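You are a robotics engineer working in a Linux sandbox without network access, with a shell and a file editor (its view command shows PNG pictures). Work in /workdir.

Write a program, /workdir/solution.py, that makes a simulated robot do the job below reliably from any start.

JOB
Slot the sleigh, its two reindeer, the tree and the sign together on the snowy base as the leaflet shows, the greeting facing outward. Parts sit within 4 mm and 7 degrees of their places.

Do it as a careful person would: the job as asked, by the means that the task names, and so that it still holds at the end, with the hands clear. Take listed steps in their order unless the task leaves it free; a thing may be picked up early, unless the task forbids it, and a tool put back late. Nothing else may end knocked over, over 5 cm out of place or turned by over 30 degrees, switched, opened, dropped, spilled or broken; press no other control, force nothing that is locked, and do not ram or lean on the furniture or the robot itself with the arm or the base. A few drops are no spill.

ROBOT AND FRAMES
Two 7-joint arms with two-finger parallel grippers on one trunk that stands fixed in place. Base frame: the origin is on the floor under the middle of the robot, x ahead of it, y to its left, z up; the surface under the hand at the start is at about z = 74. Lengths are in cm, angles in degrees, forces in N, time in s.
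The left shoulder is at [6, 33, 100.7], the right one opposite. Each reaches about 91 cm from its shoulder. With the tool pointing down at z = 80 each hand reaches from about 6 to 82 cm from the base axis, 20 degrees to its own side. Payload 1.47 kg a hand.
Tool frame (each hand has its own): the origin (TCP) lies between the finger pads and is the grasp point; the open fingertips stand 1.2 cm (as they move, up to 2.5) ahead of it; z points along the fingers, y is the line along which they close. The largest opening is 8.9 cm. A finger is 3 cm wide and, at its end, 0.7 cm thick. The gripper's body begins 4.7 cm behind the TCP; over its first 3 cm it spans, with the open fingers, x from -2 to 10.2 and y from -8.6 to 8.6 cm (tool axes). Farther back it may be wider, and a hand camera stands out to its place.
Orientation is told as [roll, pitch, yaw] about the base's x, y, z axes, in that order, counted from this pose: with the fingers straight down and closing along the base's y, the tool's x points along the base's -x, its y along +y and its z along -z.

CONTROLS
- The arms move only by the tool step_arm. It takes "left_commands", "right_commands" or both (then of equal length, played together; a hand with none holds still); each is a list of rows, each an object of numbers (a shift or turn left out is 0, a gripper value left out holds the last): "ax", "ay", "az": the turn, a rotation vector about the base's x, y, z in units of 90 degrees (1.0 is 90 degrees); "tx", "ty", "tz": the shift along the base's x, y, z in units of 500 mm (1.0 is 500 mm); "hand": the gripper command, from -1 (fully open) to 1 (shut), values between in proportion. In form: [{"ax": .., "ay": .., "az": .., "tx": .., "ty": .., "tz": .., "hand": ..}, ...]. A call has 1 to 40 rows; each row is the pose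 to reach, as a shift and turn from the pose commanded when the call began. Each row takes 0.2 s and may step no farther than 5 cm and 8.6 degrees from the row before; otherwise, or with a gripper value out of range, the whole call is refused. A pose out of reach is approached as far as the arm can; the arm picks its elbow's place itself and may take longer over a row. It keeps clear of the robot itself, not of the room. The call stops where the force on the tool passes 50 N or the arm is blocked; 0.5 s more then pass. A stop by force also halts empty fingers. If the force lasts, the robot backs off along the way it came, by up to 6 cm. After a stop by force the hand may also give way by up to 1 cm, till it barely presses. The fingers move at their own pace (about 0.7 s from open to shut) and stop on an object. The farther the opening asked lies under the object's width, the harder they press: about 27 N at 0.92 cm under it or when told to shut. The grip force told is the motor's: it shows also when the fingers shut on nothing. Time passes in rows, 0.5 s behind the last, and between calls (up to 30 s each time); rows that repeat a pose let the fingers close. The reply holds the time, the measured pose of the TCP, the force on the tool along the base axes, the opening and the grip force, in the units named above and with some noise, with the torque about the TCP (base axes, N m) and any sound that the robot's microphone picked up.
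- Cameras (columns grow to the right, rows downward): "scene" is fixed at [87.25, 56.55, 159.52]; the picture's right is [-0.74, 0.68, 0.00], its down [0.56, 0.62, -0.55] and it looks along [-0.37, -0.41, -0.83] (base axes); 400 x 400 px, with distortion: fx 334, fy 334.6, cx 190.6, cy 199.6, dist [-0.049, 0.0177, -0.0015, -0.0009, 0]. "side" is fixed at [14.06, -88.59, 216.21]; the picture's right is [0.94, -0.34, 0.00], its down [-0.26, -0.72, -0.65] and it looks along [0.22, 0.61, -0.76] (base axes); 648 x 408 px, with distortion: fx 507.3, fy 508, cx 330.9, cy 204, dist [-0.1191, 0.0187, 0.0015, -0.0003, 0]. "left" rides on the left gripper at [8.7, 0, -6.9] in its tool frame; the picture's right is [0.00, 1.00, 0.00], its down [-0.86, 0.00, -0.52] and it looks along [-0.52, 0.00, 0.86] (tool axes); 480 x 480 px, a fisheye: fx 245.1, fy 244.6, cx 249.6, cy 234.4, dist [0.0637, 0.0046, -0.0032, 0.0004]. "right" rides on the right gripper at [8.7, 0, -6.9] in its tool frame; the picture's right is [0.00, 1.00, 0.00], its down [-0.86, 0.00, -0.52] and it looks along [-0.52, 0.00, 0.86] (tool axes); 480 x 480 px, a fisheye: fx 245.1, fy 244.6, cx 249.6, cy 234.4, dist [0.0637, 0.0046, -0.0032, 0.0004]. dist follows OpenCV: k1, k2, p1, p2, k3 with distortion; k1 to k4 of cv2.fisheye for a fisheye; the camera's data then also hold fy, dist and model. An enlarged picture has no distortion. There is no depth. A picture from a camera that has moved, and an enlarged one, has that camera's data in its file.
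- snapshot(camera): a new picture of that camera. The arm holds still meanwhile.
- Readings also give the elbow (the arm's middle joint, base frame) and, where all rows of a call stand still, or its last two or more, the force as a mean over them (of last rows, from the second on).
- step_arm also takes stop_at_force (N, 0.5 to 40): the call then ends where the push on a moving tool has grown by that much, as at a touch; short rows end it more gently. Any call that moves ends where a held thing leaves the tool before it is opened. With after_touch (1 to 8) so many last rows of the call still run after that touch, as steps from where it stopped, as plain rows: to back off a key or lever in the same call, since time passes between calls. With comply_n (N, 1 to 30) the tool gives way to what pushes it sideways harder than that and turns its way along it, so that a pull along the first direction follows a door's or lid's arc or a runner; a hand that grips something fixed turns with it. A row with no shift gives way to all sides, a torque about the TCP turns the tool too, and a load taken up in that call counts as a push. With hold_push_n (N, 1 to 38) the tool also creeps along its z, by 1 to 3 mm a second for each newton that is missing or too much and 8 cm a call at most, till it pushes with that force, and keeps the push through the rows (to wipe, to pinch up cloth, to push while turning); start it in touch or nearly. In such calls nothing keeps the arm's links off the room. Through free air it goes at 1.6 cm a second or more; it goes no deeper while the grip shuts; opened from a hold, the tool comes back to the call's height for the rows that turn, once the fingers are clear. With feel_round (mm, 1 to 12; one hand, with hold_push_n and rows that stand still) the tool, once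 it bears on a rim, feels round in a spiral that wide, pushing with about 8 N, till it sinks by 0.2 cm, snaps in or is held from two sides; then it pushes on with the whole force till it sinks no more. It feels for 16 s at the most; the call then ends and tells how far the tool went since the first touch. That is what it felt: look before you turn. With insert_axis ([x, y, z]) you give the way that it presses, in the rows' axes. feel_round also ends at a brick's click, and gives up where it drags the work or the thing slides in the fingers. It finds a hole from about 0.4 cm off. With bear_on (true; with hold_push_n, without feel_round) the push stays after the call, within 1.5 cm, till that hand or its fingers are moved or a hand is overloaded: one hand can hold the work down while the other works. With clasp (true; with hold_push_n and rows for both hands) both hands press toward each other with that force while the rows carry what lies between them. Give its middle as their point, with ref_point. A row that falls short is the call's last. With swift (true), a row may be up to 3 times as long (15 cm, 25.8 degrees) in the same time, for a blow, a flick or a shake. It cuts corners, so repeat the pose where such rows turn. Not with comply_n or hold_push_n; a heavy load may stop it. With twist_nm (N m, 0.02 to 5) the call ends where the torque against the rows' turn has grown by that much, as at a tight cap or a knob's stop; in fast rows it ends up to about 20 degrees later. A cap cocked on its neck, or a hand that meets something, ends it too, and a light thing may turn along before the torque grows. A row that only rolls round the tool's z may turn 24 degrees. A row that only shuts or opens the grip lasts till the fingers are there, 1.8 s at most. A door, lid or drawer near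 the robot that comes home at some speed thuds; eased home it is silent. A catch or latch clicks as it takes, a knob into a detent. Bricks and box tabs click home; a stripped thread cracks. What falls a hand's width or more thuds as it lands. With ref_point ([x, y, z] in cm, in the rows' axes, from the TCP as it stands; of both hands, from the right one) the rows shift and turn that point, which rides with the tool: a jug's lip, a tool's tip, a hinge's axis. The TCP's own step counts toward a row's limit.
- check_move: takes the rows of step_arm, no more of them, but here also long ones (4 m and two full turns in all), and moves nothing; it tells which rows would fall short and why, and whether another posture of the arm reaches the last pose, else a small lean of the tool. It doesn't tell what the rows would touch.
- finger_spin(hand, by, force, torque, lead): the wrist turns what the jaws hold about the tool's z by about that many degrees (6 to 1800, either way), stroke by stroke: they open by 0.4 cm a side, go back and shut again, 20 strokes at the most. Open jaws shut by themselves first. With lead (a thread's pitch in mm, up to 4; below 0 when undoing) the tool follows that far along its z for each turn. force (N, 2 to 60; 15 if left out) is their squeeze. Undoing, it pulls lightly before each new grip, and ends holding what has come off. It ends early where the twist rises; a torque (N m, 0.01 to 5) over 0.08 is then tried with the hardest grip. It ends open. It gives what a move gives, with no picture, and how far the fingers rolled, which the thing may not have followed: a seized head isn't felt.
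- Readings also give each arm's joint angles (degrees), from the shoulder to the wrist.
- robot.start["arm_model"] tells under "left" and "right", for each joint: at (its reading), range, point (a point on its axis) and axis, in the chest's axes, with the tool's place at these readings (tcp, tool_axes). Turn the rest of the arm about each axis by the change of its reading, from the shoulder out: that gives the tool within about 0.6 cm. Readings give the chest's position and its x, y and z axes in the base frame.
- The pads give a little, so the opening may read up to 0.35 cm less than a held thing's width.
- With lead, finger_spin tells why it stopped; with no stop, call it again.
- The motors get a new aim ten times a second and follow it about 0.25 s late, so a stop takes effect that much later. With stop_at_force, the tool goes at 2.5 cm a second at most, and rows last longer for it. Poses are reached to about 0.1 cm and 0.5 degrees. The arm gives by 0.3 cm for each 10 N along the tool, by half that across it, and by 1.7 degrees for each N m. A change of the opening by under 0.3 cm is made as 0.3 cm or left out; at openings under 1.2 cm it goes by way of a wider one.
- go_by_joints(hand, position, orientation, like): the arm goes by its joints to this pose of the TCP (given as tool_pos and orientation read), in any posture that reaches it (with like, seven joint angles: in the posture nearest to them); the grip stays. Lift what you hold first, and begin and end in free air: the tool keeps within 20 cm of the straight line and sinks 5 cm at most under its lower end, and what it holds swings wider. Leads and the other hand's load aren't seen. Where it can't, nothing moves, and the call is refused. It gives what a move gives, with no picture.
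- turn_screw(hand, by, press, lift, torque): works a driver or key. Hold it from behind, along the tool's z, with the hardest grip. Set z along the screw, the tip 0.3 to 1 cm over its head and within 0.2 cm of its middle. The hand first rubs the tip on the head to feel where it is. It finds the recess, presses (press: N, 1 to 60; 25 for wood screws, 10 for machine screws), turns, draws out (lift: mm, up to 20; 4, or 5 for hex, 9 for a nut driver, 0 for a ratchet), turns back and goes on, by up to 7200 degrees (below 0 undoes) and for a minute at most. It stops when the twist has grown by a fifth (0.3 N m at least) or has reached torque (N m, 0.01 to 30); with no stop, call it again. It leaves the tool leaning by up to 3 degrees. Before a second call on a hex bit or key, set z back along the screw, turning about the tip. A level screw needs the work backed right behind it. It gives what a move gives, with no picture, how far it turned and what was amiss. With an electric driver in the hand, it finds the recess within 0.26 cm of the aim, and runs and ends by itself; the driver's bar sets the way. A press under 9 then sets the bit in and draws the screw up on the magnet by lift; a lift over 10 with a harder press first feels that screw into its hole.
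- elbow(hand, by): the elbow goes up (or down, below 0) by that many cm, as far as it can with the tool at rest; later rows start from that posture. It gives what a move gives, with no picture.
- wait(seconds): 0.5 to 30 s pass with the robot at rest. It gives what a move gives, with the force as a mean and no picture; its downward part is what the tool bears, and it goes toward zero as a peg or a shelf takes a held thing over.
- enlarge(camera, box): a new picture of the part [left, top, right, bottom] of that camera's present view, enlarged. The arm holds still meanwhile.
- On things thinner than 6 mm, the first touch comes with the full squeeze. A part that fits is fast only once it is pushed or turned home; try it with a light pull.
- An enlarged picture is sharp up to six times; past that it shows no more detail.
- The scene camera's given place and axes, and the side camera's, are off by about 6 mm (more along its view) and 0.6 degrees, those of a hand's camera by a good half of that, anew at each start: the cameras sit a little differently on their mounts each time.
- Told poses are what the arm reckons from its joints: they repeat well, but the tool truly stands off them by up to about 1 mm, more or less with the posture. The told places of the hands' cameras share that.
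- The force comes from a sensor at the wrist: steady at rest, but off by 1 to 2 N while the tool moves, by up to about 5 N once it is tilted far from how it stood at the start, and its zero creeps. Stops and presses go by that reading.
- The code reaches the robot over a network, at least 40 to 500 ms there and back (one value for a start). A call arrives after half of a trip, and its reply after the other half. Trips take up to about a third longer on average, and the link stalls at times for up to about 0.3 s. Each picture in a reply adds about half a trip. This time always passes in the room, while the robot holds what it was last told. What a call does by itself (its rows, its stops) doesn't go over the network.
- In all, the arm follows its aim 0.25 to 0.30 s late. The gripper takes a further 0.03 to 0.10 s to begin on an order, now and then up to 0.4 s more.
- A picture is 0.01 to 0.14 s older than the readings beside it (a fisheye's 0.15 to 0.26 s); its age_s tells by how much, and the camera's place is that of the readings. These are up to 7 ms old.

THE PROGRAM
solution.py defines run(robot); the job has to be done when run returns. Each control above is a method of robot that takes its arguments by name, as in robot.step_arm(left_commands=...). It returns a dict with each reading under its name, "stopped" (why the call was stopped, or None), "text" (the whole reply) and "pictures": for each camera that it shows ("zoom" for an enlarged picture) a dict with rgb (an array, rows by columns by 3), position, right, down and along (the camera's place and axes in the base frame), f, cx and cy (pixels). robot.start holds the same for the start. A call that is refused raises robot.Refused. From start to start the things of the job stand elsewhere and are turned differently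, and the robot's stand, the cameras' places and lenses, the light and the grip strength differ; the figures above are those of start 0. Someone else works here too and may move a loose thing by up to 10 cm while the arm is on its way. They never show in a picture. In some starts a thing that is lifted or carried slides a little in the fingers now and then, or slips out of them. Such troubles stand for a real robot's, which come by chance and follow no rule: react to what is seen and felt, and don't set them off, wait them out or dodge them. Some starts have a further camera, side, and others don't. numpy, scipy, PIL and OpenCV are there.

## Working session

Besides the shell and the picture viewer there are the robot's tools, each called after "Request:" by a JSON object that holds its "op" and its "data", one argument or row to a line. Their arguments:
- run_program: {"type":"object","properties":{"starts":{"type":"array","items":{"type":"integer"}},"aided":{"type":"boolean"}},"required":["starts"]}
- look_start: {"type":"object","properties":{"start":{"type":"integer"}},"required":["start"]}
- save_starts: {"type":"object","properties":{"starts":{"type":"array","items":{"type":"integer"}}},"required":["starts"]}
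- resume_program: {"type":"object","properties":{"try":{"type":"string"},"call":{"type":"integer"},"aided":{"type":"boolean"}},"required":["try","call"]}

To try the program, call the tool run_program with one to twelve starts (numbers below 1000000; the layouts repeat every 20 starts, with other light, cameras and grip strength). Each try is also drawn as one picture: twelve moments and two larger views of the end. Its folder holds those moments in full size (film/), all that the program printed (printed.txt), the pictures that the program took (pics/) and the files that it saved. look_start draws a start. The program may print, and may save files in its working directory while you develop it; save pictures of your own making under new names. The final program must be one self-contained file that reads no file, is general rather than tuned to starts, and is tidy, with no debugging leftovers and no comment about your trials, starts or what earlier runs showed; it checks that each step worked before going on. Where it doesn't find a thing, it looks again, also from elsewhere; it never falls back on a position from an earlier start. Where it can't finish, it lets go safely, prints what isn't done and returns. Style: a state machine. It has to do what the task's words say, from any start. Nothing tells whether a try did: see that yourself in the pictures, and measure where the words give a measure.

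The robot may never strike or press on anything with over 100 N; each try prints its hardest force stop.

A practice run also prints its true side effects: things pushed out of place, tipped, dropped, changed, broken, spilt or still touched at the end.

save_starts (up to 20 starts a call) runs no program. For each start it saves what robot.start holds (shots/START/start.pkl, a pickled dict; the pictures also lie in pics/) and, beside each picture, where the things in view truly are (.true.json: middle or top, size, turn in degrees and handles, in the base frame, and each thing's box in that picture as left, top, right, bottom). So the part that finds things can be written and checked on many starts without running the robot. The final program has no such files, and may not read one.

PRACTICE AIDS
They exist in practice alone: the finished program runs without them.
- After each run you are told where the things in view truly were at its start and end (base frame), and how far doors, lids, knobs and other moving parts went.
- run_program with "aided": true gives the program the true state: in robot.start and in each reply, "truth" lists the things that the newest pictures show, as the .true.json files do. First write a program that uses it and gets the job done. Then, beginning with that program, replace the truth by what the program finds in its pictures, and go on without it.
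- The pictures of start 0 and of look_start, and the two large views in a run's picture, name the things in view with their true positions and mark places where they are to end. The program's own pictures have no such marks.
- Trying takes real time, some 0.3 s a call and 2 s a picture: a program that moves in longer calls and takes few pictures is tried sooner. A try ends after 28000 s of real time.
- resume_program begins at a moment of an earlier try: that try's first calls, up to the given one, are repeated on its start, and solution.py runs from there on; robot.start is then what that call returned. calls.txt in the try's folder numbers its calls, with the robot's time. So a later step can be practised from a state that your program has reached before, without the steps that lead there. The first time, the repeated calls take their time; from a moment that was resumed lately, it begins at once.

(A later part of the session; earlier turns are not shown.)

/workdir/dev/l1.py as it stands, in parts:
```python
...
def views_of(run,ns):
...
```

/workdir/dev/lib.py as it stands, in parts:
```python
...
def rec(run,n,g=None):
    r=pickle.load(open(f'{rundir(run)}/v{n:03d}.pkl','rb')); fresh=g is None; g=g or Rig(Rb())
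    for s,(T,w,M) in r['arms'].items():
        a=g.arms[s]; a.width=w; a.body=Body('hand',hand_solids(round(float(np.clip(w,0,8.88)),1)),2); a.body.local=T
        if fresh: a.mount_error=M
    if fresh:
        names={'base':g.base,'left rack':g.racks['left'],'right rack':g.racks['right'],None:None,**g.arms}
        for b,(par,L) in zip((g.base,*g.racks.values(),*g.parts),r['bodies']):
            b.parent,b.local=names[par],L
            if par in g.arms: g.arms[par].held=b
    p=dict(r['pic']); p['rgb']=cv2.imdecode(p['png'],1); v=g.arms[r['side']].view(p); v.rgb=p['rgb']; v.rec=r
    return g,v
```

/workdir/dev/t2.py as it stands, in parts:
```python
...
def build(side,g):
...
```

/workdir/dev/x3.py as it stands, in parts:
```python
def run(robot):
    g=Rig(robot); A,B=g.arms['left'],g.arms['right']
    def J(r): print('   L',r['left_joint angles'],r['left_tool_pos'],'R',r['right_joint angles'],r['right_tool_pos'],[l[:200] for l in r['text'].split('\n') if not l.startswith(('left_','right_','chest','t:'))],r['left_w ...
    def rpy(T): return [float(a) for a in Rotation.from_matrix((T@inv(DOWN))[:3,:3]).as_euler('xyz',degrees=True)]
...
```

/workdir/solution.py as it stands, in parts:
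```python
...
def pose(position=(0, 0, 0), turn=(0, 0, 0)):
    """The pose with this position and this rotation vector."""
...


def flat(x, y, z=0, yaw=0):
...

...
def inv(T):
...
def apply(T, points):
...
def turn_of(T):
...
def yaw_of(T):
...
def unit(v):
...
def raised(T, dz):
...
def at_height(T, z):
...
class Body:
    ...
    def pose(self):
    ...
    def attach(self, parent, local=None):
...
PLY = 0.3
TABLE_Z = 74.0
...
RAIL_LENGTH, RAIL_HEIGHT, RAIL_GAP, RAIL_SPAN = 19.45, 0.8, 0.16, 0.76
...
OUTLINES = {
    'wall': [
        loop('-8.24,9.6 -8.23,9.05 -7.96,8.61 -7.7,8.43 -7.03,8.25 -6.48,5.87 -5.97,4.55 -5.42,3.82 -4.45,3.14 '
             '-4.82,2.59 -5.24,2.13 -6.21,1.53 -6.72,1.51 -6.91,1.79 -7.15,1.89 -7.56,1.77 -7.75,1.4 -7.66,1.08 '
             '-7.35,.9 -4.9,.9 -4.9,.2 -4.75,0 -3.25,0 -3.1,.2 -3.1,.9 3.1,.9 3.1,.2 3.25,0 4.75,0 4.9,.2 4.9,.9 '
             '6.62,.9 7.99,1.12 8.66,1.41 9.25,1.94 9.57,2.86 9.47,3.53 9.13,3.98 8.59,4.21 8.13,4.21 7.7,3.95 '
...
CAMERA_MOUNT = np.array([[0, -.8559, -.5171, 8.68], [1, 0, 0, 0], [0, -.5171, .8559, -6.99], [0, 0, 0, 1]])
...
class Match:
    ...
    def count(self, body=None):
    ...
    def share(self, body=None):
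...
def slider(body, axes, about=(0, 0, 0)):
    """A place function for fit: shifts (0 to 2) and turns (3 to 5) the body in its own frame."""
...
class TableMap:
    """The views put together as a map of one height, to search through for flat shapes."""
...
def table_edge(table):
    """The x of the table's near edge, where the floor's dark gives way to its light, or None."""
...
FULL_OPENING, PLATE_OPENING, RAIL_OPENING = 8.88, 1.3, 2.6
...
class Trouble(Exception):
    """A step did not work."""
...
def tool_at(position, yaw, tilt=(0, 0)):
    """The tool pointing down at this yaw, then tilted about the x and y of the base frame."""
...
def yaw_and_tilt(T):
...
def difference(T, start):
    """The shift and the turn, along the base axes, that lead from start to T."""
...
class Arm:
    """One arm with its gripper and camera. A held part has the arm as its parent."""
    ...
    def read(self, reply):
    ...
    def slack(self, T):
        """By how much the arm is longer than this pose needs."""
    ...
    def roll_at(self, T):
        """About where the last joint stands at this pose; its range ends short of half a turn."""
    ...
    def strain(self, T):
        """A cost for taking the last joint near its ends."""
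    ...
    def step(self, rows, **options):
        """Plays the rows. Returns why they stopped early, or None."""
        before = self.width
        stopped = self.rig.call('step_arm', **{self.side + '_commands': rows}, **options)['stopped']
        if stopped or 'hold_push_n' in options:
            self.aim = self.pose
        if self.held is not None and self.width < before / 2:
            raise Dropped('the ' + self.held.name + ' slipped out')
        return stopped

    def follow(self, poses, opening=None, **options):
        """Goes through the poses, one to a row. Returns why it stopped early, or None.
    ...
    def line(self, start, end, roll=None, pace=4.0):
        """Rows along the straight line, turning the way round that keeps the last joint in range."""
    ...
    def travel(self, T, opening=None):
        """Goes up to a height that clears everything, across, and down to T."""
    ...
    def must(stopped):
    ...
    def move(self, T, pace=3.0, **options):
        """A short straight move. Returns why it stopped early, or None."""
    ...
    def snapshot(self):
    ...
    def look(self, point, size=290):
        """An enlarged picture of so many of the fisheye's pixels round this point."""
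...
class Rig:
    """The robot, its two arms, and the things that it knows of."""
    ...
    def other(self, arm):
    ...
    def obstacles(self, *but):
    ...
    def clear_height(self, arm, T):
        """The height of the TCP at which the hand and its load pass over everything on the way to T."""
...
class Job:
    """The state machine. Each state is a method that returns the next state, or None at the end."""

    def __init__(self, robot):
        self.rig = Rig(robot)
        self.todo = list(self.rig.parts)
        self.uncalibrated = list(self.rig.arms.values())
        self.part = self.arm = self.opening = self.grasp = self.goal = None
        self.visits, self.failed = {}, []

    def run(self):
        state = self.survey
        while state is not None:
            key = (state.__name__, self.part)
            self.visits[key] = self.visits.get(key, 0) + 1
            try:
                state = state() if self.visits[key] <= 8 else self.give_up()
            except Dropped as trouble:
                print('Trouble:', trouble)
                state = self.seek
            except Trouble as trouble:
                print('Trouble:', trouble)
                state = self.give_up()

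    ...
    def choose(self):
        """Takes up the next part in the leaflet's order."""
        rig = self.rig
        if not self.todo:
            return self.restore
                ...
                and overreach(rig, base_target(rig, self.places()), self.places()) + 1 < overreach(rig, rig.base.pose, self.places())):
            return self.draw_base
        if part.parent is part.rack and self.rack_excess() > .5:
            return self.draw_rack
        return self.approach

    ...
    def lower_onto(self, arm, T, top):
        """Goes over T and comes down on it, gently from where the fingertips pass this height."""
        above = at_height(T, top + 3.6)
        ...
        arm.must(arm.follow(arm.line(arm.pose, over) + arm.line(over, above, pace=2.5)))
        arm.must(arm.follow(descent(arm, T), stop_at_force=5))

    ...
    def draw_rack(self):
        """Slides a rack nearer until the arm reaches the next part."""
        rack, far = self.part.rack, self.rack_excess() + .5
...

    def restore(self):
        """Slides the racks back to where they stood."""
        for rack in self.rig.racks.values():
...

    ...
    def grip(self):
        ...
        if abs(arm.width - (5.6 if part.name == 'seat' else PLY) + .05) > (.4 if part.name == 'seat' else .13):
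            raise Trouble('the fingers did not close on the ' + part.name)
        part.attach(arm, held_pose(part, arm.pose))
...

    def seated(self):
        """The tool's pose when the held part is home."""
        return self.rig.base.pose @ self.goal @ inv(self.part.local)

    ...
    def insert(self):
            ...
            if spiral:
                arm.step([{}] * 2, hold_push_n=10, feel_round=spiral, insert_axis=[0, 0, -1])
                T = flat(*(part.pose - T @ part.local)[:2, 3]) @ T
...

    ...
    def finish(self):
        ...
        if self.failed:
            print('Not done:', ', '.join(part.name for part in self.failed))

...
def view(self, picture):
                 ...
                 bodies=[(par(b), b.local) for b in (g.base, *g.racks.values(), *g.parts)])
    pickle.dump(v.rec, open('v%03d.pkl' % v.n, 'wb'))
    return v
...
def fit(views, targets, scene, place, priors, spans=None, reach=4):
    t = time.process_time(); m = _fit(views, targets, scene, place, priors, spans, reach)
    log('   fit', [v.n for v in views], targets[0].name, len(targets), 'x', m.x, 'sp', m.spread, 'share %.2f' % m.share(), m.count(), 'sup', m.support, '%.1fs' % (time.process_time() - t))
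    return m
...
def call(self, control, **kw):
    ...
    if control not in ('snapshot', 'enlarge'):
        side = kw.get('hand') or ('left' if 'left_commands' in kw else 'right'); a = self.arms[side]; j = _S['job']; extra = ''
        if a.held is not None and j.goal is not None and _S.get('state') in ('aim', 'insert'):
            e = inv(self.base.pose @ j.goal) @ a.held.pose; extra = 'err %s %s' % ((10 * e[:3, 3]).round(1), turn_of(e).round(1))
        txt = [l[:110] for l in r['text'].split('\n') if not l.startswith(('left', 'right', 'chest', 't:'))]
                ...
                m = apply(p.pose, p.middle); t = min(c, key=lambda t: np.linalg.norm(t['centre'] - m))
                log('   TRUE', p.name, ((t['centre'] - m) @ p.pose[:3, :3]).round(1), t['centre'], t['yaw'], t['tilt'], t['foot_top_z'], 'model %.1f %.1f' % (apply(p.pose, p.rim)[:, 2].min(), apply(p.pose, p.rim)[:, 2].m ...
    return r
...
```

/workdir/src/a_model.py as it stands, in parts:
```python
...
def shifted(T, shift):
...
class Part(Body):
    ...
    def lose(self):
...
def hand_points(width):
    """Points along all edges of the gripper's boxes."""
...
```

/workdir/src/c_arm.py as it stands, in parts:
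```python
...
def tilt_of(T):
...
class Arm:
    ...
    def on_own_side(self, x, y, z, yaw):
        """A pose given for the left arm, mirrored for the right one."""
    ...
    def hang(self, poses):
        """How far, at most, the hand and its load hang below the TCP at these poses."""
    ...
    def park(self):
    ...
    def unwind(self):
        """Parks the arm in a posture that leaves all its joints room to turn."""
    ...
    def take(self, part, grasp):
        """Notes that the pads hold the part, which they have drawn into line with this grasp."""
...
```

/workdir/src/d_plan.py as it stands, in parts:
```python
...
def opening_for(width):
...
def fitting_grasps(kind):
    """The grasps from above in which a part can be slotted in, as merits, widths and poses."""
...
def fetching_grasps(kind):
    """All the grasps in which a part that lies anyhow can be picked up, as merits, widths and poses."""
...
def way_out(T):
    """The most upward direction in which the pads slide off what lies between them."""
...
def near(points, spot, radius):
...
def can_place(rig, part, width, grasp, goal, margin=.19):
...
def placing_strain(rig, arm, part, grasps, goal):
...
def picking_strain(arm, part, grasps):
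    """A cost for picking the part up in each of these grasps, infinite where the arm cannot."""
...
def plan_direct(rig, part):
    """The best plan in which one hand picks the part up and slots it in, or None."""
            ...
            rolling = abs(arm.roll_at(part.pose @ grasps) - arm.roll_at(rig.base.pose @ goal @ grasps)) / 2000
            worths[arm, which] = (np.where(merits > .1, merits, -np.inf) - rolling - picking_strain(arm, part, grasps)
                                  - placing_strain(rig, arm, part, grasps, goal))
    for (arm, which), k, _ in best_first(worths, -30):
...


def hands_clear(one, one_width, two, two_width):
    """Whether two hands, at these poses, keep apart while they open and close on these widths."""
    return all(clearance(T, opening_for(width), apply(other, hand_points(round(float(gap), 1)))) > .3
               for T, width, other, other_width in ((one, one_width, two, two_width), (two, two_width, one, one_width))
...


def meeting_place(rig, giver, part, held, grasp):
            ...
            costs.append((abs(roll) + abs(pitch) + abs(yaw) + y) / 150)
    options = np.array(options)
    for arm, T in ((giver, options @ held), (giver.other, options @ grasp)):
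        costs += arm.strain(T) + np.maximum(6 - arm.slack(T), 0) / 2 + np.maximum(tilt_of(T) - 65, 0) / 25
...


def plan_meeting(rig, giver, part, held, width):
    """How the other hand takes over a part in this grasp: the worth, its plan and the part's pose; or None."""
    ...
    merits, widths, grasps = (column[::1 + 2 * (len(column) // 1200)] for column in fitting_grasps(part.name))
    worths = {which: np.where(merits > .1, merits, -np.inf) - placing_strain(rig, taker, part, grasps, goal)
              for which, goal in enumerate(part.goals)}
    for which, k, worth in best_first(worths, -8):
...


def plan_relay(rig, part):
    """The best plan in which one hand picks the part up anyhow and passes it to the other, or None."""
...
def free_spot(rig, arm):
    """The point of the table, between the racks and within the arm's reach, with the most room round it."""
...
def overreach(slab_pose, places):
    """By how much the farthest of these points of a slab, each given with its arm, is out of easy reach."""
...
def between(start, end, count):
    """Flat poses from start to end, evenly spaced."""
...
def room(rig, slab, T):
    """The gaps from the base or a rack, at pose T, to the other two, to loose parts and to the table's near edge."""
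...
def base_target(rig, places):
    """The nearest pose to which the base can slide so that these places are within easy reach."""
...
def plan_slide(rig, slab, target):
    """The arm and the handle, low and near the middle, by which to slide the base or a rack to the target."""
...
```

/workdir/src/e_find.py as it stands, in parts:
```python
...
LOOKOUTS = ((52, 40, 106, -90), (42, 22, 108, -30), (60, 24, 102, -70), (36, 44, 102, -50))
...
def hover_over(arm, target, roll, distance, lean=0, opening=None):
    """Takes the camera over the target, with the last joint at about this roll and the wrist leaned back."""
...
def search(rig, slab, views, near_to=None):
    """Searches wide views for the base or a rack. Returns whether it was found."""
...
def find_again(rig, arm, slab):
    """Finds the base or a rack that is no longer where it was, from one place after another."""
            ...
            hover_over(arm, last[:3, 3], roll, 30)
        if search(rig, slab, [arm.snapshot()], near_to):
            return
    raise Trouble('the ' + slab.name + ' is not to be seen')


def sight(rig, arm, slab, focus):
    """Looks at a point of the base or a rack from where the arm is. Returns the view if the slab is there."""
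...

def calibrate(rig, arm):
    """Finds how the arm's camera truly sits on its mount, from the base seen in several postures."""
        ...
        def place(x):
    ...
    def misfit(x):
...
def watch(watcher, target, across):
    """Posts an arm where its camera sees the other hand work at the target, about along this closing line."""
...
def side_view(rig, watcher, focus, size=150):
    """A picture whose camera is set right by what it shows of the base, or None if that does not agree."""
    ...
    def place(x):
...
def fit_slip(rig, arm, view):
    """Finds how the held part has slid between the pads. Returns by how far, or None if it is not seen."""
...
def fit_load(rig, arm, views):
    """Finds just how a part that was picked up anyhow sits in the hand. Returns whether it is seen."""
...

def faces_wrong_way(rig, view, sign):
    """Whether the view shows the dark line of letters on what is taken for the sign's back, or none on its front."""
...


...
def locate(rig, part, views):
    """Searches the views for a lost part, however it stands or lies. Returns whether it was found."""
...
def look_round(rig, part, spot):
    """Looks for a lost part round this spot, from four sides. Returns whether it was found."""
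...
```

```bash
cd /workdir; export PYTHONDONTWRITEBYTECODE=1; python - <<'P'
p='src/d_plan.py'; s=open(p).read()
s=s.replace("    options = np.array(options)\n    for arm, T in ((giver","    options, costs = np.array(options), np.array(costs)\n    for arm, T in ((giver")
open(p,'w').write(s)
P
cat > src/f_job.py <<'P'
# ------------------------------------------------------------------ the job

PATIENCE = 20
HOME_GAP = 0.08


def descent(T, height, aside=(0, 0), fade=1., gentle=()):
    """Rows down to T from this height; they are short near the gentle heights, where a touch may come.

    They keep to one side of T by the given shift, which fades out below the given height.
    """
    poses = []
    while True:
        poses.append(flat(*np.multiply(aside, np.clip(height / fade, 0, 1)), height) @ T)
        if height <= 0:
            return poses[:1] + poses + [T, T]
        height = max(height - (.15 if any(-.3 < height - h < .45 for h in gentle) else .4), 0)


def beside(arm, T, distance):
    """The pose shifted along its closing line, toward the shoulder."""
    return shifted(T, T[:3, 1] * distance * np.sign(T[:3, 1] @ (arm.shoulder - T[:3, 3])))


def backed_off(T, distance):
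    return T @ flat(0, 0, -distance)


def lower_onto(arm, T, top):
    """Goes over T and comes down on it, gently from where the fingertips pass this height."""
    height, way = max(top + arm.hang([T]) + 1 - T[2, 3], 1), way_out(T)
    above = shifted(T, way * height / way[2])
    over = at_height(above, max(arm.pose[2, 3], above[2, 3]))
    arm.must(arm.follow(arm.line(arm.pose, over) + arm.line(over, above, pace=2.5)))
    arm.must(arm.follow(descent(T, height, (above - T)[:2, 3], height), stop_at_force=5))


def withdraw(arm, opening):
    """Opens the fingers, draws them off, and steps aside for a look."""
    arm.held = None
    arm.grip(opening)
    start = arm.aim
    way = way_out(start)
    up = shifted(start, way * max(arm.clear_height(start) - start[2, 3], 2) / way[2])
    arm.must(arm.follow(arm.line(start, up, pace=2) + arm.line(up, at_height(beside(arm, up, 7), up[2, 3]))))


def closes_on(arm, width):
    """Shuts the fingers. Returns whether they stopped on something of this width."""
    arm.grip(0)
    return abs(arm.width - width + .05) < .13 if width == PLY else abs(arm.width - width + .15) < .5


def slide(rig, slab, move):
    """Takes hold of the base or a rack and slides it over the table to move(its pose). Returns whether it did."""
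    arm, opening, grasp = plan_slide(rig, slab, move(slab.pose))
    arm.other.park()
    T = slab.pose @ grasp
    arm.travel(at_height(beside(arm, T, 4.5), arm.clear_height(T)), opening)
    if not sight(rig, arm, slab, apply(slab.pose, grasp[:3, 3] * [1, 1, 0])):
        find_again(rig, arm, slab)
        return False
    start, target = slab.pose, move(slab.pose)
    lower_onto(arm, start @ grasp, near(rig.obstacles(), T[:3, 3], 3)[:, 2].max(initial=start[2, 3] + RAIL_HEIGHT))
    if not closes_on(arm, PLY if slab is rig.base else 2 * RAIL_SPAN):
        raise Trouble('the fingers found no hold on the ' + slab.name)
    grasp = inv(start) @ arm.aim
    shift, turn = difference(target, start)
    path = between(start, target, int(np.linalg.norm(shift) / .45 + abs(turn[2]) / 1.5) + 2)
    arm.follow([T @ grasp for T in path + path[-1:]], stop_at_force=20)
    moved = arm.pose @ inv(grasp)
    slab.local = flat(*moved[:2, 3], start[2, 3], yaw_of(moved))
    slab.drawn += start[0, 3] - moved[0, 3]
    withdraw(arm, opening)
    if not sight(rig, arm, slab, apply(slab.pose, grasp[:3, 3] * [1, 1, 0])):
        find_again(rig, arm, slab)
    return True


class Job:
    """The state machine. Each state is a method that returns the next state, or None at the end."""

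    def __init__(self, robot):
        self.rig = Rig(robot)
        self.todo, self.failed = list(self.rig.parts), []
        self.uncalibrated = list(self.rig.arms.values())
        self.visits = collections.Counter()
        self.part = self.plan = self.sighted = self.meeting = None
        self.lean, self.catches, self.inspections = (0, 0), 0, 0

    def run(self):
        state = self.stretch
        while state is not None:
            self.visits[state, self.part] += 1
            try:
                state = state() if self.visits[state, self.part] <= PATIENCE else self.give_up(state)
            except Dropped as trouble:
                print('Trouble:', trouble)
                state = self.choose
            except Trouble as trouble:
                print('Trouble:', trouble)
                state = self.recover
        left = self.failed + self.todo
        print('Not done: ' + ', '.join(part.name for part in left) if left else 'All parts are in place.')

    @property
    def arm(self):
        return self.plan.arm

    @property
    def holder(self):
        return next((arm for arm in self.rig.arms.values() if arm.held is not None), None)

    @property
    def seated(self):
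        """The tool's pose when the held part is home."""
        return self.rig.base.pose @ self.plan.goal @ inv(self.part.local)

    def tries(self, state):
        return self.visits[state, self.part]

    def places(self):
        """The points over the base that are still to be reached, each with its arm; the next one comes first."""
        arms = {part: self.rig.arms[part.rack.side] for part in [self.part] + self.todo}
        arms[self.part] = self.arm.other if self.plan.goal is None else self.arm
        return [(arm, apply(part.goal, part.top) + (part.travel + 1) * UP) for part, arm in arms.items()]

    def base_is_far(self):
        """Whether sliding the base helps: for all places once it has a first part to hold it by, later for the next."""
        base, places = self.rig.base, self.places()
        mounted = len(self.rig.parts) - len(self.todo + self.failed)
        urgent = places if mounted == 1 else places[:1]
        excess = overreach(base.pose, urgent)
        return (mounted > 0 and self.tries(self.draw_base) < 3 and excess > (.5 if mounted == 1 else 1.5)
                and overreach(base_target(self.rig, places), urgent) + 1 < excess)

    def rack_excess(self):
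        """By how much the rack that bears the next part stands too far off."""
        part, rack = self.part, self.part.parent
        if rack not in self.rig.racks.values() or self.tries(self.draw_rack) > 3:
            return 0
        point = apply(part.local, part.top - 2 * UP) if part.shelved else apply(part.local, part.middle) + 2 * UP
        return overreach(rack.pose, [(self.rig.arms[rack.side], point)])

    def post_watcher(self):
        seated = self.rig.base.pose @ self.plan.goal @ self.plan.grasp
        watch(self.arm.other, seated[:3, 3], seated[:3, 1])

    # -- getting ready

    def stretch(self):
        """Brings both arms into an easy posture."""
        for arm in self.rig.arms.values():
            arm.unwind()
        return self.choose

    def choose(self):
        """Decides what comes next; parts are taken in the leaflet's order."""
        if any(slab.local is None for slab in self.rig.slabs):
            return self.survey
        if self.uncalibrated:
            return self.calibrate
        ready = [part for part in self.todo if not set(part.mates) & set(self.todo + self.failed)]
        if not ready:
            self.part = None
            return self.inspect if self.inspections < 3 else self.restore
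        self.part = part = ready[0]
        if not part.shelved and self.sighted is not part:
            return self.seek
        if self.rack_excess() > .5:
            return self.draw_rack
        self.plan = plan_direct(self.rig, part) or plan_relay(self.rig, part)
        if self.plan is None:
            return self.postpone
        return self.draw_base if self.base_is_far() else self.approach

    def survey(self):
        """Finds the base and both racks, and the table's near edge."""
        rig, views = self.rig, []
        for lookout in LOOKOUTS:
            for arm in rig.arms.values():
                arm.travel(arm.on_own_side(*lookout))
            views += [arm.snapshot() for arm in rig.arms.values()]
            missing = [slab for slab in rig.slabs if slab.local is None and not search(rig, slab, views[-2:])]
            if not missing:
                rig.edge = table_edge(TableMap(views, TABLE_Z, xs=(10, 45))) or rig.edge
                return self.choose
        raise Trouble('the ' + missing[0].name + ' is not to be seen')

    def calibrate(self):
        """Finds how one hand's camera sits on its mount."""
        arm = self.uncalibrated[-1]
        if calibrate(self.rig, arm):
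            self.uncalibrated.pop()
        else:
            find_again(self.rig, arm, self.rig.base)
        return self.choose

    def draw_base(self):
        """Slides the base to where the arms reach the places on it."""
        target, self.sighted = base_target(self.rig, self.places()), None
        slide(self.rig, self.rig.base, lambda start: target)
        return self.choose

    def draw_rack(self):
        """Slides a rack nearer until the arm reaches the next part."""
        far, self.sighted = self.rack_excess() + .5, None
        slide(self.rig, self.part.parent, lambda start: flat(-far, 0) @ start)
        return self.choose

    # -- slotting one part in

    def approach(self):
        """Goes over the part and finds just where it stands in its rack."""
        rig, arm, part = self.rig, self.arm, self.part
        pick = part.pose @ self.plan.grasp
        arm.travel(at_height(beside(arm, pick, 4.5), arm.clear_height(pick)), opening_for(self.plan.width))
        if not part.shelved:
            return self.grip
        if self.plan.goal is not None:
            self.post_watcher()
        view = sight(rig, arm, part.rack, part.centre)
        if view is None:
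            find_again(rig, arm, part.rack)
            return self.choose
        if fit([view], [part], rig.scene, slider(part, (0, 1)), (.5, .1), (1.5, 0)).share() > .55:
            return self.grip
        part.lose()
        return self.choose

    def grip(self):
        """Takes the part and lifts it off."""
        rig, arm, part, self.sighted = self.rig, self.arm, self.part, None
        pick, shelved, part.shelved = part.pose @ self.plan.grasp, part.shelved, False
        around = apply(part.pose, part.rim) if shelved else near(rig.obstacles(), pick[:3, 3], 12)
        lower_onto(arm, pick, around[:, 2].max())
        if not closes_on(arm, self.plan.width):
            raise Trouble('the fingers did not close on the ' + part.name)
        shift, angle = part.misfit(rig.base)
        arm.take(part, self.plan.grasp)
        if self.plan.goal is not None and abs(shift[:2]).max() < .8 and shift[2] < part.depth and angle < 15:
            self.plan = self.plan._replace(goal=min(part.goals, key=lambda goal: abs(rig.base.pose @ goal - part.pose).sum()))
            self.post_watcher()
            return self.insert
        arm.must(arm.move(shifted(arm.aim, 1.5 * way_out(pick)), pace=.5))
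        return self.carry

    def carry(self):
        """Brings the part over its place; finds just where that is, and how the part sits between the pads."""
        rig, arm, part = self.rig, self.arm, self.part
        if self.plan.goal is None:
            return self.meet
        T = self.seated
        arm.travel(at_height(T, max(arm.clear_height(T), T[2, 3] + part.travel + 2)))
        self.post_watcher()
        if not sight(rig, arm, rig.base, apply(rig.base.pose, self.plan.goal[:3, 3])):
            find_again(rig, arm, rig.base)
            return self.carry
        view = side_view(rig, arm.other, part.centre - 4 * UP, 190)
        if view is not None and fit_slip(rig, arm, view) is not None:
            if part.name == 'sign' and self.tries(self.carry) < 4 and faces_wrong_way(rig, view, part):
                part.local = part.local @ flat(0, 0, 0, 180)
                return self.carry
        if not can_place(rig, part, self.plan.width, inv(part.local), self.plan.goal, 0):
            self.plan = self.plan._replace(goal=None)
            return self.meet
        return self.aim

    def aim(self):
        """Lowers the part to just above its slots and looks once more, also at how its mates lean."""
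        rig, arm, part, goal = self.rig, self.arm, self.part, self.plan.goal
        hover = raised(self.seated, part.travel + 1)
        arm.must(arm.follow(arm.line(arm.pose, hover, pace=2) + [hover]))
        view = sight(rig, arm, rig.base, apply(rig.base.pose, goal[:3, 3]))
        if view is None:
            return self.carry
        side, leans = side_view(rig, arm.other, part.centre), []
        if side is not None:
            fit_slip(rig, arm, side)
        axes, priors = ((0, 1, 5), (.15, .15, 2)) if part.name == 'seat' else ((1, 3, 5), (.1, .3, .3))
        fit([view], [part], rig.scene, slider(part, axes, part.middle), priors)
        for mate in part.mates:
            mate.local, joint = mate.goal, raised(goal, part.depth)[:3, 3]
            match = fit([view] + [side] * (side is not None), [mate], rig.scene, slider(mate, (0, 3), (0, 0, .45)),
                        (.1 if mate.mates else .02, 1.5), (0, 2.5))
            leans.append(apply(mate.local @ inv(mate.goal), joint) - joint)
            mate.local = mate.goal
            if match.count() > 60 and match.share() < .25:
                mate.lose()
                self.todo.insert(0, mate)
                return self.put_down
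        self.lean, self.catches = (rig.base.pose[:3, :3] @ np.mean(leans or [0 * UP], 0))[:2], 0
        return self.insert

    def insert(self):
        """Slides the part down until it is home or catches."""
        T, part = raised(self.seated, HOME_GAP), self.part
        way = descent(T, self.arm.pose[2, 3] - T[2, 3], self.lean, part.depth, (part.travel + .1, part.depth + .1, .1))
        self.arm.follow(way, stop_at_force=6)
        return self.gauge

    def gauge(self):
        """Looks from the side whether the part is home, or has given way between the pads."""
        view = side_view(self.rig, self.arm.other, self.part.centre)
        slip = fit_slip(self.rig, self.arm, view) if view is not None else None
        shift, angle = self.part.misfit(self.rig.base)
        if shift[2] < .25 and angle < 3:
            return self.release
        return self.insert if slip is not None and slip > .25 else self.feel

    def feel(self):
        """Feels round for the slot where the part has caught; where that does not help, it aims anew."""
        arm, base, start = self.arm, self.rig.base, self.arm.pose
        self.catches += 1
        if self.catches > 3:
            arm.must(arm.move(raised(self.seated, self.part.travel + 2), pace=.6))
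            return self.carry if self.tries(self.aim) % 3 else self.put_down
        arm.step([{}] * 2, hold_push_n=9, feel_round=3 if self.catches < 3 else 5, insert_axis=[0, 0, -1])
        shift = (arm.pose - start)[:3, 3]
        if shift[2] < -.2:
            base.local = flat(*shift[:2]) @ base.local
        return self.insert

    def release(self):
        """Lets go and draws the hand clear."""
        self.part.goal = self.plan.goal
        self.part.attach(self.rig.base, self.part.goal)
        withdraw(self.arm, opening_for(self.plan.width))
        return self.check

    def check(self):
        """Looks from above and from the side whether the part sits in its place."""
        rig, part = self.rig, self.part
        views = [sight(rig, self.arm, rig.base, part.centre), side_view(rig, self.arm.other, part.centre)]
        if sits_right(rig, part, [view for view in views if view is not None]):
            self.todo.remove(part)
        else:
            part.lose()
        return self.choose

    # -- passing a part from hand to hand

    def meet(self):
        """Brings the held part to where the other hand can take it by a grasp that fits."""
        rig, giver, part = self.rig, self.arm, self.part
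        giver.other.park()
        giver.travel(at_height(giver.pose, giver.clear_height(giver.pose)))
        fit_load(rig, giver, [giver.look(part.centre, 380)])
        meeting = plan_meeting(rig, giver, part, inv(part.local), self.plan.width)
        if meeting is None:
            return self.put_down
        _, self.meeting, T = meeting
        giver.travel(T @ inv(part.local))
        giver.other.travel(backed_off(T @ self.meeting.grasp, 13), opening_for(self.meeting.width) + .8)
        return self.hand_over

    def hand_over(self):
        """The other hand looks, closes in and takes the part; then the first lets go."""
        rig, giver, part, plan = self.rig, self.arm, self.part, self.meeting
        taker = plan.arm
        for distance in (13, 7):
            T = backed_off(part.pose @ plan.grasp, distance)
            taker.must(taker.follow(taker.line(taker.pose, T, pace=2) + [T]))
            if not fit_load(rig, giver, [giver.look(part.centre, 380), taker.look(part.centre, 260)]):
                return self.back_away
        T = part.pose @ plan.grasp
        if not hands_clear(inv(part.local), self.plan.width, plan.grasp, plan.width, .1):
            return self.back_away
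        way = [backed_off(T, distance) for distance in np.r_[7, np.linspace(7, 0, 15), 0]]
        if taker.follow(way, stop_at_force=4) or not closes_on(taker, plan.width):
            return self.back_away
        opening, self.plan = opening_for(self.plan.width), plan
        taker.take(part, plan.grasp)
        giver.grip(opening)
        giver.must(giver.move(backed_off(giver.aim, 12), pace=1.5))
        giver.park()
        return self.carry

    def back_away(self):
        """Takes the other hand off a part that it could not take."""
        taker = self.arm.other
        taker.grip(opening_for(self.meeting.width) + .8)
        taker.must(taker.move(backed_off(self.part.pose @ self.meeting.grasp, 15), pace=1.5))
        return self.meet if self.tries(self.back_away) % 2 else self.put_down

    # -- when something has gone wrong

    def recover(self):
        """Frees the hands and brings them into an easy posture; a held part stays held."""
        for arm in sorted(self.rig.arms.values(), key=lambda arm: arm.held is not None):
            if arm.held is None and arm.pose[2, 3] < arm.clear_height(arm.pose) - 1:
                withdraw(arm, min(arm.rounded_width + 1, FULL_OPENING))
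            arm.unwind()
        return self.choose if self.holder is None else self.carry

    def seek(self):
        """Looks for a part that is not where it ought to be: where it last was, then farther and farther off."""
        rig, part = self.rig, self.part
        part.lose()
        last = apply(part.last_pose, part.middle)
        spots = [last] + [last + [x, y, 0] for x, y in ((-13, 0), (0, 13), (0, -13), (9, 0))]
        for spot in spots + [slab.pose[:3, 3] for slab in (part.rack, rig.base)]:
            if look_round(rig, part, np.r_[spot[:2], TABLE_Z + 2]):
                shift, angle = part.misfit(rig.base)
                if np.linalg.norm(shift) < .3 and angle < 5:
                    part.attach(rig.base, part.goal)
                    self.todo.remove(part)
                self.sighted = part
                return self.choose
        return self.give_up(self.seek)

    def postpone(self):
        """Leaves a part that no hand can get at until the others have made room."""
        if self.tries(self.postpone) > 2:
            return self.give_up(self.postpone)
        self.todo.remove(self.part)
        self.todo.append(self.part)
        self.sighted = None
        return self.choose

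    def put_down(self):
        """Lays the held part on a free spot of the table."""
        rig, arm = self.rig, self.holder
        part, spot = arm.held, free_spot(rig, arm)
        arm.other.park()
        T = tool_at(spot, yaw_and_tilt(arm.pose)[0])
        T = raised(T, arm.hang([T]) - .5)
        arm.travel(raised(T, 4))
        arm.follow(descent(T, 4), stop_at_force=3)
        part.lose()
        withdraw(arm, opening_for(min(arm.width, 7.8)))
        return self.choose

    def give_up(self, state):
        """Leaves the present part undone and goes on with the others, or ends."""
        if self.part in self.todo:
            self.todo.remove(self.part)
            self.failed.append(self.part)
            self.visits.clear()
            return self.choose if self.holder is None else self.put_down
        return None if state in (self.finish, self.recover) else self.finish

    # -- ending

    def inspect(self):
        """Looks the whole scene over from both sides; parts that are off go back on the list."""
        rig, views = self.rig, []
        for arm in rig.arms.values():
            for end in (-9, 9):
                focus = apply(rig.base.pose, (end, 0, 3))
                hover_over(arm, focus, 90 * np.sign(end), 34, 25)
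                views.append(sight(rig, arm, rig.base, focus))
            arm.park()
        views = [view for view in views if view is not None]
        off = [part for part in rig.parts if part not in self.todo + self.failed and not sits_right(rig, part, views, True)]
        for part in off:
            part.lose()
        self.todo = off + self.todo
        self.inspections += 1 if off else 3
        return self.choose

    def restore(self):
        """Slides the racks back to where they stood."""
        for rack in self.rig.racks.values():
            if rack.drawn > 2:
                slide(self.rig, rack, lambda start: flat(rack.drawn, 0) @ start)
                return self.restore
        return self.finish

    def finish(self):
        """Lets go of whatever is held and parks the arms."""
        if self.holder is not None:
            self.put_down()
        for arm in self.rig.arms.values():
            arm.park()
        return None


def run(robot):
    Job(robot).run()
P
python - <<'P'
p='/workdir/src/d_plan.py'; s=open(p).read()
s=s.replace("def hands_clear(one, one_width, two, two_width):","def hands_clear(one, one_width, two, two_width, margin=.4):")
s=s.replace("hand_points(round(float(gap), 1)))) > .3","hand_points(round(float(gap), 1)))) > margin")
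open(p,'w').write(s)
p='/workdir/src/e_find.py'; s=open(p).read()
s=s.replace('''def faces_wrong_way''','''def sits_right(rig, part, views, if_hidden=False):
    """Whether the views show the part in its place on the base."""
    for spans in (None, (.6, 0, .8, 0, 0, 0)):
        match = fit(views, [part], rig.scene, slider(part, range(6), part.middle), (.15, .15, .3, 3, 3, 2), spans)
        shift, angle = part.misfit(rig.base)
        part.local = part.goal
        if match.count() < 40:
            return if_hidden
        if match.share() > .6:
            return np.linalg.norm(shift) < .33 and angle < 5.5
    return False


def faces_wrong_way''')
open(p,'w').write(s)
P
cat > dev/footer.py <<'P'


# ---- development aids
import pickle, sys, time, traceback
np.set_printoptions(precision=2, suppress=True, linewidth=220)
_log = open('log.txt', 'w'); _S = dict(t=0, n=0, job=None, calls=0)
def log(*a): print('%6.1f' % _S['t'], *a, file=_log, flush=True)
def _par(b): return None if b.parent is None else getattr(b.parent, 'name', None) or b.parent.side
_view = Arm.view
def view(self, picture):
    v = _view(self, picture); _S['n'] += 1; v.n = _S['n']; v.rgb = picture['rgb']; g = self.rig
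    p = {k: w for k, w in picture.items() if k != 'rgb'}; p['png'] = cv2.imencode('.png', picture['rgb'])[1]
    v.rec = dict(truth=_S.get('truth'), pic=p, side=self.side, t=_S['t'], state=_S.get('state'), part=_S.get('part'),
                 arms={s: (a.pose, a.width, a.mount_error) for s, a in g.arms.items()}, edge=g.edge,
                 bodies=[(_par(b), b.local) for b in (g.base, *g.racks.values(), *g.parts)], goals=[p.goal for p in g.parts])
    pickle.dump(v.rec, open('v%03d.pkl' % v.n, 'wb'))
    return v
Arm.view = view
_fit = fit
def fit(views, targets, scene, place, priors, spans=None, reach=4):
    t = time.process_time(); m = _fit(views, targets, scene, place, priors, spans, reach)
    log('   fit', sys._getframe(1).f_code.co_name, [v.n for v in views], targets[0].name, 'x', m.x, 'sp', m.spread, 'share %.2f' % m.share(), m.count(), 'sup', m.support)
    return m
_call = Rig.call
def call(self, control, **kw):
    _S['calls'] += 1
    try: r = _call(self, control, **kw)
    except Trouble as e: log('REFUSED', control, e); raise
    _S['t'] = r.get('t', _S['t'])
    if control not in ('snapshot', 'enlarge'):
        side = kw.get('hand') or ('left' if 'left_commands' in kw else 'right'); a = self.arms[side]; j = _S['job']; extra = ''
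        if a.held is not None and j.plan.goal is not None and _S.get('state') in ('aim', 'insert', 'feel'):
            e = inv(self.base.pose @ j.plan.goal) @ a.held.pose; extra = 'err %s %s' % ((10 * e[:3, 3]).round(1), turn_of(e).round(1))
        txt = [l.replace('the force on the tool changed by as much as was asked', 'FORCE')[:70] for l in r['text'].split('\n') if not l.startswith(('left', 'right', 'chest', 't:'))]
        log('  ', side, len(kw.get(side + '_commands', [])) or control, {k: v for k, v in kw.items() if k in ('stop_at_force', 'feel_round')} or '', a.pose[:3, 3], 'tilt %d' % tilt_of(a.pose), 'j', a.joints.round().astype(int), 'r%d' % a.roll_at(a.pose), 'w', a.width, 'F', np.array(r[side + '_wrist_force']), extra, txt or '')
    if 'truth' in r and control in ('snapshot', 'enlarge'):
        _S['truth'] = r['truth']['things'] if isinstance(r['truth'], dict) else r['truth']
    return r
Rig.call = call
def _true(p):
    c = [t for t in _S.get('truth') or [] if p.name.rstrip('s') in t['name']]
    if c and p.local is not None:
        t = min(c, key=lambda t: np.linalg.norm(t['centre'] - p.centre)); z = apply(p.pose, p.rim)[:, 2]
        log('   TRUE', p.name, ((t['centre'] - p.centre) @ p.pose[:3, :3]).round(1), t['centre'], t['yaw'], t['tilt'], t['foot_top_z'], 'model %.1f %.1f' % (z.min(), z.max()))
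def _dump(j):
    g = j.rig; ix = lambda p: None if p is None else g.parts.index(p)
    pl = lambda p: p and (p.arm.side, *p[1:])
    return dict(bodies=[(_par(b), b.local) for b in g.slabs + g.parts], drawn=[s.drawn for s in g.slabs], edge=g.edge,
                parts=[(p.goal, p.shelved, p.last_pose) for p in g.parts], mounts={s: (a.mount_error, a.held_width, a.aim) for s, a in g.arms.items()},
                todo=[ix(p) for p in j.todo], part=ix(j.part), sighted=ix(j.sighted), plan=pl(j.plan), meeting=pl(j.meeting), lean=j.lean, catches=j.catches)
_states = {}
def _wrap(name, f):
    def g(self, *a):
        _S['job'] = self; _S['state'] = name; _S['part'] = self.part and self.rig.parts.index(self.part); t0 = time.process_time()
        log(name.upper(), self.part and (self.part.name, _S['part']), '#%d' % _S['calls'])
        if name in ('choose', 'carry', 'meet', 'aim'):
            _states[_S['calls'], name] = _dump(self); pickle.dump(_states, open('states.pkl', 'wb'))
        try: return f(self, *a)
        except Trouble as e: log('TROUBLE', e); raise
        except Exception: log('CRASH', traceback.format_exc()); raise
        finally:
            if time.process_time() - t0 > 4: log('   cpu %.0f s' % (time.process_time() - t0))
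            if name in ('carry', 'aim', 'gauge', 'check', 'seek', 'meet', 'hand_over', 'approach') and self.part: _true(self.part)
            if name == 'choose' and self.part and self.plan and not self.part.shelved and self.sighted is self.part:
                T = self.part.pose @ self.plan.grasp
                log('   plan', self.plan.arm.side, 'w %.2f' % self.plan.width, 'direct' if self.plan.goal is not None else 'relay', 'at', self.plan.grasp[:3, 3], 'z', self.plan.grasp[:3, 2], 'y', self.plan.grasp[:3, 1], 'tilt %d' % tilt_of(T))
            if name == 'seek' and self.part.local is not None:
                p = self.part; log('   found', p.centre, 'slope %d' % np.degrees(np.arccos(abs(p.pose[2, :3] @ p.normal))), 'up', p.pose[:3, 2], 'on', _par(p))
            if name in ('calibrate',): log('mounts', [np.r_[a.mount_error[:3, 3], turn_of(a.mount_error)] for a in self.rig.arms.values()])
            if name in ('survey', 'draw_base', 'draw_rack', 'calibrate', 'restore'): log('slabs', [b.local is not None and np.r_[b.pose[:3, 3], yaw_of(b.pose)] for b in self.rig.slabs], self.rig.edge)
    g.__name__ = name
    return g
_HELPERS = ('run', 'places', 'rack_excess', 'base_is_far', 'post_watcher', 'tries')
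def _wrap_all():
    for _n, _f in list(vars(Job).items()):
        if callable(_f) and _n not in _HELPERS and not _n.startswith('_'): setattr(Job, _n, _wrap(_n, _f))
P
cat > build.sh <<'P'
#!/bin/bash
# ./build.sh: clean;  ./build.sh dev [extra.py ...]: with logging
cd /workdir
python - "$@" <<'Q'
import glob,sys
s='\n\n'.join(open(f).read().rstrip('\n')+'\n' for f in sorted(glob.glob('src/[a-z]_*.py')))
if len(sys.argv)>1:
    s+=open('dev/footer.py').read()
    for f in sys.argv[2:]: s+='\n'+open(f).read()
    s+='\n_wrap_all()\n'
open('solution.py','w').write(s); compile(s,'solution.py','exec')
Q
P
cat > dev/p1.py <<'P'
from lib import *
for k in OUTLINES:
    t=time.time(); m,w,g=fitting_grasps(k); t1=time.time(); m2,w2,g2=fetching_grasps(k); e=w2>PLY
    print(k,len(m),'%.2f'%m.max(),(m>.1).sum(),'%.1fs'%(t1-t),'| edge',e.sum(),'%.2f'%m2[e].max(),'flat',(abs(g2[e][:,2 if k=='seat' else 1,2])>.99).sum(),'pinch',(~e).sum(),'%.2f'%m2[~e].max(),'%.1fs'%(time.time()-t1))
for run,n in (('012_start23',12),('012_start22',14),('012_start28',14)):
    g,v=rec(run,n)
    for p in g.parts:
        t=time.time(); pl=plan_direct(g,p); a=pl.arm; T=g.base.pose@pl.goal@pl.grasp
        o=a.other; got=[]; o.travel=got.append; watch(o,T[:3,3],T[:3,1]); W=got[0] if got else o.pose; o.body.local=W; look=unit((T-W@CAMERA_MOUNT)[:3,3]*[1,1,0])
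        print(p.name,pl.grasp[:3,3],'tilt %d'%tilt_of(pl.grasp),'rolls %d %d'%(a.roll_at(p.pose@pl.grasp),a.roll_at(T)),'slack %.1f'%a.slack(T),'%.1fs'%(time.time()-t),'| watch',W[:3,3].round(),'roll %d slack %d strain %.1f askew %d'%(o.roll_at(W),o.slack(W),o.strain(W),np.degrees(np.arccos(abs(look@T[:3,1])))))
        p.attach(g.base,pl.goal)
    break
P
cd dev; python p1.py
```

```text
wall 4818 1.20 4092 0.3s | edge 4136 0.60 flat 576 pinch 10394 1.29 1.0s
bearer 1514 0.81 782 0.1s | edge 1860 0.58 flat 348 pinch 1188 1.09 0.2s
seat 12 1.50 12 0.0s | edge 3400 0.59 flat 696 pinch 1882 1.30 0.3s
backrest 5070 1.26 4126 0.2s | edge 4528 0.59 flat 996 pinch 2588 1.33 0.3s
dashboard 4498 1.18 3552 0.2s | edge 3388 0.59 flat 720 pinch 1944 1.30 0.3s
leg 5008 1.23 3640 0.2s | edge 2768 0.51 flat 636 pinch 1394 1.46 0.2s
body 3198 1.05 1984 0.2s | edge 2196 0.53 flat 384 pinch 2850 1.14 0.3s
antlers 4106 1.21 2720 0.2s | edge 3640 0.31 flat 804 pinch 1588 1.32 0.2s
short tree 5040 1.27 3696 0.2s | edge 3308 0.28 flat 624 pinch 3544 1.30 0.3s
tall tree 3974 1.13 2836 0.2s | edge 2972 0.29 flat 528 pinch 3952 1.30 0.4s
star 2040 0.83 1112 0.1s | edge 1968 0.30 flat 468 pinch 830 0.96 0.1s
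sign 3026 0.97 2246 0.1s | edge 1928 0.60 flat 312 pinch 1992 1.16 0.2s
wall [-0.     0.     5.609] tilt 0 rolls -91 -17 slack 10.0 0.1s | watch [ 49. -16. 104.] roll 114 slack 28 strain 0.0 askew 13
wall [-0.     0.     5.609] tilt 0 rolls -90 -12 slack 11.3 0.1s | watch [ 46. -20. 104.] roll 108 slack 31 strain 0.0 askew 13
bearer [-0.     0.     3.519] tilt 0 rolls -97 -105 slack 12.3 0.1s | watch [ 63. -20. 105.] roll 89 slack 7 strain 0.0 askew 36
bearer [-0.     0.     3.519] tilt 0 rolls -84 -104 slack 8.4 0.1s | watch [ 66. -22. 105.] roll 91 slack 4 strain 0.0 askew 36
seat [-0.   -0.    1.67] tilt 0 rolls -3 -12 slack 7.3 0.1s | watch [ 44.  21. 105.] roll 119 slack 33 strain 0.0 askew 6
backrest [-0.     0.     5.619] tilt 0 rolls -96 -106 slack 14.6 0.5s | watch [ 61. -18. 108.] roll 92 slack 7 strain 0.0 askew 36
dashboard [0.883 0.    4.724] tilt 27 rolls -58 -93 slack 7.6 5.8s | watch [ 64. -26. 106.] roll 52 slack 9 strain 0.0 askew 36
leg [-0.     0.     4.519] tilt 0 rolls -85 -24 slack 6.2 0.1s | watch [ 55.  13. 103.] roll 118 slack 23 strain 0.0 askew 16
leg [-0.     0.     4.519] tilt 0 rolls -93 -26 slack 4.9 0.1s | watch [ 58.  10. 103.] roll 121 slack 21 strain 0.0 askew 16
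leg [0.352 0.    4.333] tilt 14 rolls -116 -26 slack 6.0 0.1s | watch [ 60.  16. 103.] roll 115 slack 19 strain 0.0 askew 16
leg [0.352 0.    4.333] tilt 14 rolls -113 -28 slack 4.6 0.1s | watch [ 63.  14. 103.] roll 119 slack 17 strain 0.0 askew 16
body [0.9   0.    4.819] tilt 0 rolls 89 63 slack 4.4 0.8s | watch [ 71.  14. 106.] roll 69 slack 3 strain 0.0 askew 33
body [-0.352  0.     4.633] tilt 14 rolls 92 69 slack 1.3 1.5s | watch [ 71.  18. 106.] roll 74 slack 6 strain 0.0 askew 43
antlers [-0.     0.     4.419] tilt 0 rolls -89 -27 slack 3.2 0.3s | watch [ 63.  11. 110.] roll 119 slack 11 strain 0.0 askew 26
antlers [0.652 0.    4.433] tilt 14 rolls -96 -29 slack 3.5 0.2s | watch [ 64.  12. 110.] roll 127 slack 12 strain 0.0 askew 16
short tree [-0.     0.     7.319] tilt 0 rolls -95 -20 slack 22.0 0.1s | watch [ 43. -10. 106.] roll 115 slack 29 strain 0.0 askew 23
tall tree [-0.     0.    10.419] tilt 0 rolls -85 -110 slack 21.2 2.0s | watch [ 60. -10. 110.] roll 96 slack 5 strain 0.0 askew 26Traceback (most recent call last):
  File "/workdir/dev/p1.py", line 8, in <module>
    t=time.time(); pl=plan_direct(g,p); a=pl.arm; T=g.base.pose@pl.goal@pl.grasp
                                          ^^^^^^
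AttributeError: 'NoneType' object has no attribute 'arm'
```

```bash
cd /workdir; export PYTHONDONTWRITEBYTECODE=1; python - <<'P'
p='src/d_plan.py'; s=open(p).read()
s=s.replace('''(np.where(merits > .1, merits, -np.inf) - rolling - picking_strain(arm, part, grasps)
                                  - placing_strain(rig, arm, part, grasps, goal))''','''(merits - rolling - picking_strain(arm, part, grasps)
                                  - placing_strain(rig, arm, part, grasps, goal))''')
s=s.replace('''{which: np.where(merits > .1, merits, -np.inf) - placing_strain(rig, taker, part, grasps, goal)
              for which, goal in enumerate(part.goals)}''','''{which: merits - placing_strain(rig, taker, part, grasps, goal) for which, goal in enumerate(part.goals)}''')
open(p,'w').write(s)
p='dev/lib.py'; s=open(p).read()
s=s.replace("            if par in g.arms: g.arms[par].held=b\n","            if par in g.arms: g.arms[par].held=b\n        for b,G in zip(g.parts,r.get('goals',[])): b.goal=G\n        for b in g.parts: b.shelved=b.parent is b.rack and abs(b.local-b.home)[:3,:3].max()<1e-6\n        g.edge=r.get('edge',25)\n")
open(p,'w').write(s)
P
cd dev; python p1.py | tail -3; cat > p2.py <<'P'
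from l1 import *
for run,n in (('012_start10',92),('012_start20',38),('012_start32',32),('012_start32',58),('012_start34',77),('012_start10',77)):
    g,vs=views_of(run,range(n,n+4)); p=g.parts[vs[0].rec['part']]; t=time.time(); p.lose()
    ok=locate(g,p,vs); t1=time.time(); print(run,p.name,ok,p.centre,'slope %.1f'%np.degrees(np.arccos(abs(p.pose[2,:3]@p.normal))),p.parent and p.parent.name,'%.1fs'%(t1-t))
    pl=plan_direct(g,p); t2=time.time()
    if pl is None: pl=plan_relay(g,p)
    print('   %.1f %.1f'%(t2-t1,time.time()-t2),pl and (pl.arm.side,round(pl.width,2),pl.grasp[:3,3],pl.grasp[:3,2],pl.grasp[:3,1],pl.goal is not None,tilt_of(p.pose@pl.grasp).round()))
    if pl and pl.goal is None:
        w,q,T=plan_meeting(g,pl.arm,p,pl.grasp,pl.width); A,B=T@pl.grasp,T@q.grasp
        print('   meet %.2f'%w,q.grasp[:3,3],tilt_of(q.grasp).round(),apply(T,p.middle),'tilts',tilt_of(A).round(),tilt_of(B).round(),'rolls',pl.arm.roll_at(A).round(),q.arm.roll_at(B).round(),'slack',pl.arm.slack(A).round(),q.arm.slack(B).round())
P
python p2.py
```

```text
tall tree [-0.     0.    10.419] tilt 0 rolls -85 -110 slack 21.2 2.0s | watch [ 60. -10. 110.] roll 96 slack 5 strain 0.0 askew 26
star [-1.552  0.     4.633] tilt 14 rolls -104 -29 slack 28.3 2.9s | watch [ 42.  -9. 112.] roll 123 slack 26 strain 0.0 askew 23
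sign [-0.     0.     4.119] tilt 0 rolls -95 -9 slack 11.5 0.2s | watch [ 41. -20. 102.] roll 120 slack 38 strain 0.0 askew 3
012_start10 short tree True [65.294 47.684 79.972] slope 79.9 left rack 2.9s
   0.2 0.0 ('left', np.float64(0.3), array([-0.   ,  0.   ,  7.319]), array([ 0., -0., -1.]), array([-0.,  1., -0.]), True, np.float64(10.0))
012_start20 backrest True [51.099 47.015 77.293] slope 43.4 left rack 3.1s
   3.0 0.0 ('left', np.float64(0.3), array([-0.6  ,  0.   ,  7.119]), array([ 0., -0., -1.]), array([-0.,  1., -0.]), True, np.float64(47.0))
012_start32 bearer True [51.833 40.958 75.457] slope 3.4 left rack 2.7s
   0.1 1.3 None
012_start32 leg True [ 59.505 -21.875  76.082] slope 24.7 right rack 2.8s
   0.2 2.1 ('right', np.float64(5.7), array([-1.53,  1.65,  2.85]), array([ 0., -1.,  0.]), array([0., 0., 1.]), False, np.float64(25.0))
   meet 0.16 [1.852 0.    4.433] 15.0 [42.    20.535 93.278] tilts 25.0 65.0 rolls -123.0 128.0 slack 14.0 35.0
012_start34 antlers True [ 73.413 -25.312  74.15 ] slope 0.0 None 2.8s
   0.2 1.9 ('right', np.float64(5.8), array([-0.  , -1.93,  2.5 ]), array([0., 1., 0.]), array([ 1., -0.,  0.]), False, np.float64(0.0))
   meet 0.78 [0.3   0.    4.819] 0.0 [ 42.    -19.031  92.161] tilts 45.0 45.0 rolls -123.0 9.0 slack 34.0 22.0
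012_start10 antlers True [35.175 11.41  74.15 ] slope 0.0 None 2.9s
   0.0 1.7 ('left', np.float64(5.29), array([-0.582,  2.027,  4.798]), array([ 0., -1.,  0.]), array([0.966, 0.   , 0.259]), False, np.float64(0.0))
   meet 0.73 [-0.352  0.     4.533] 15.0 [42.    27.718 91.196] tilts 45.0 45.0 rolls 53.0 22.0 slack 32.0 16.0
```

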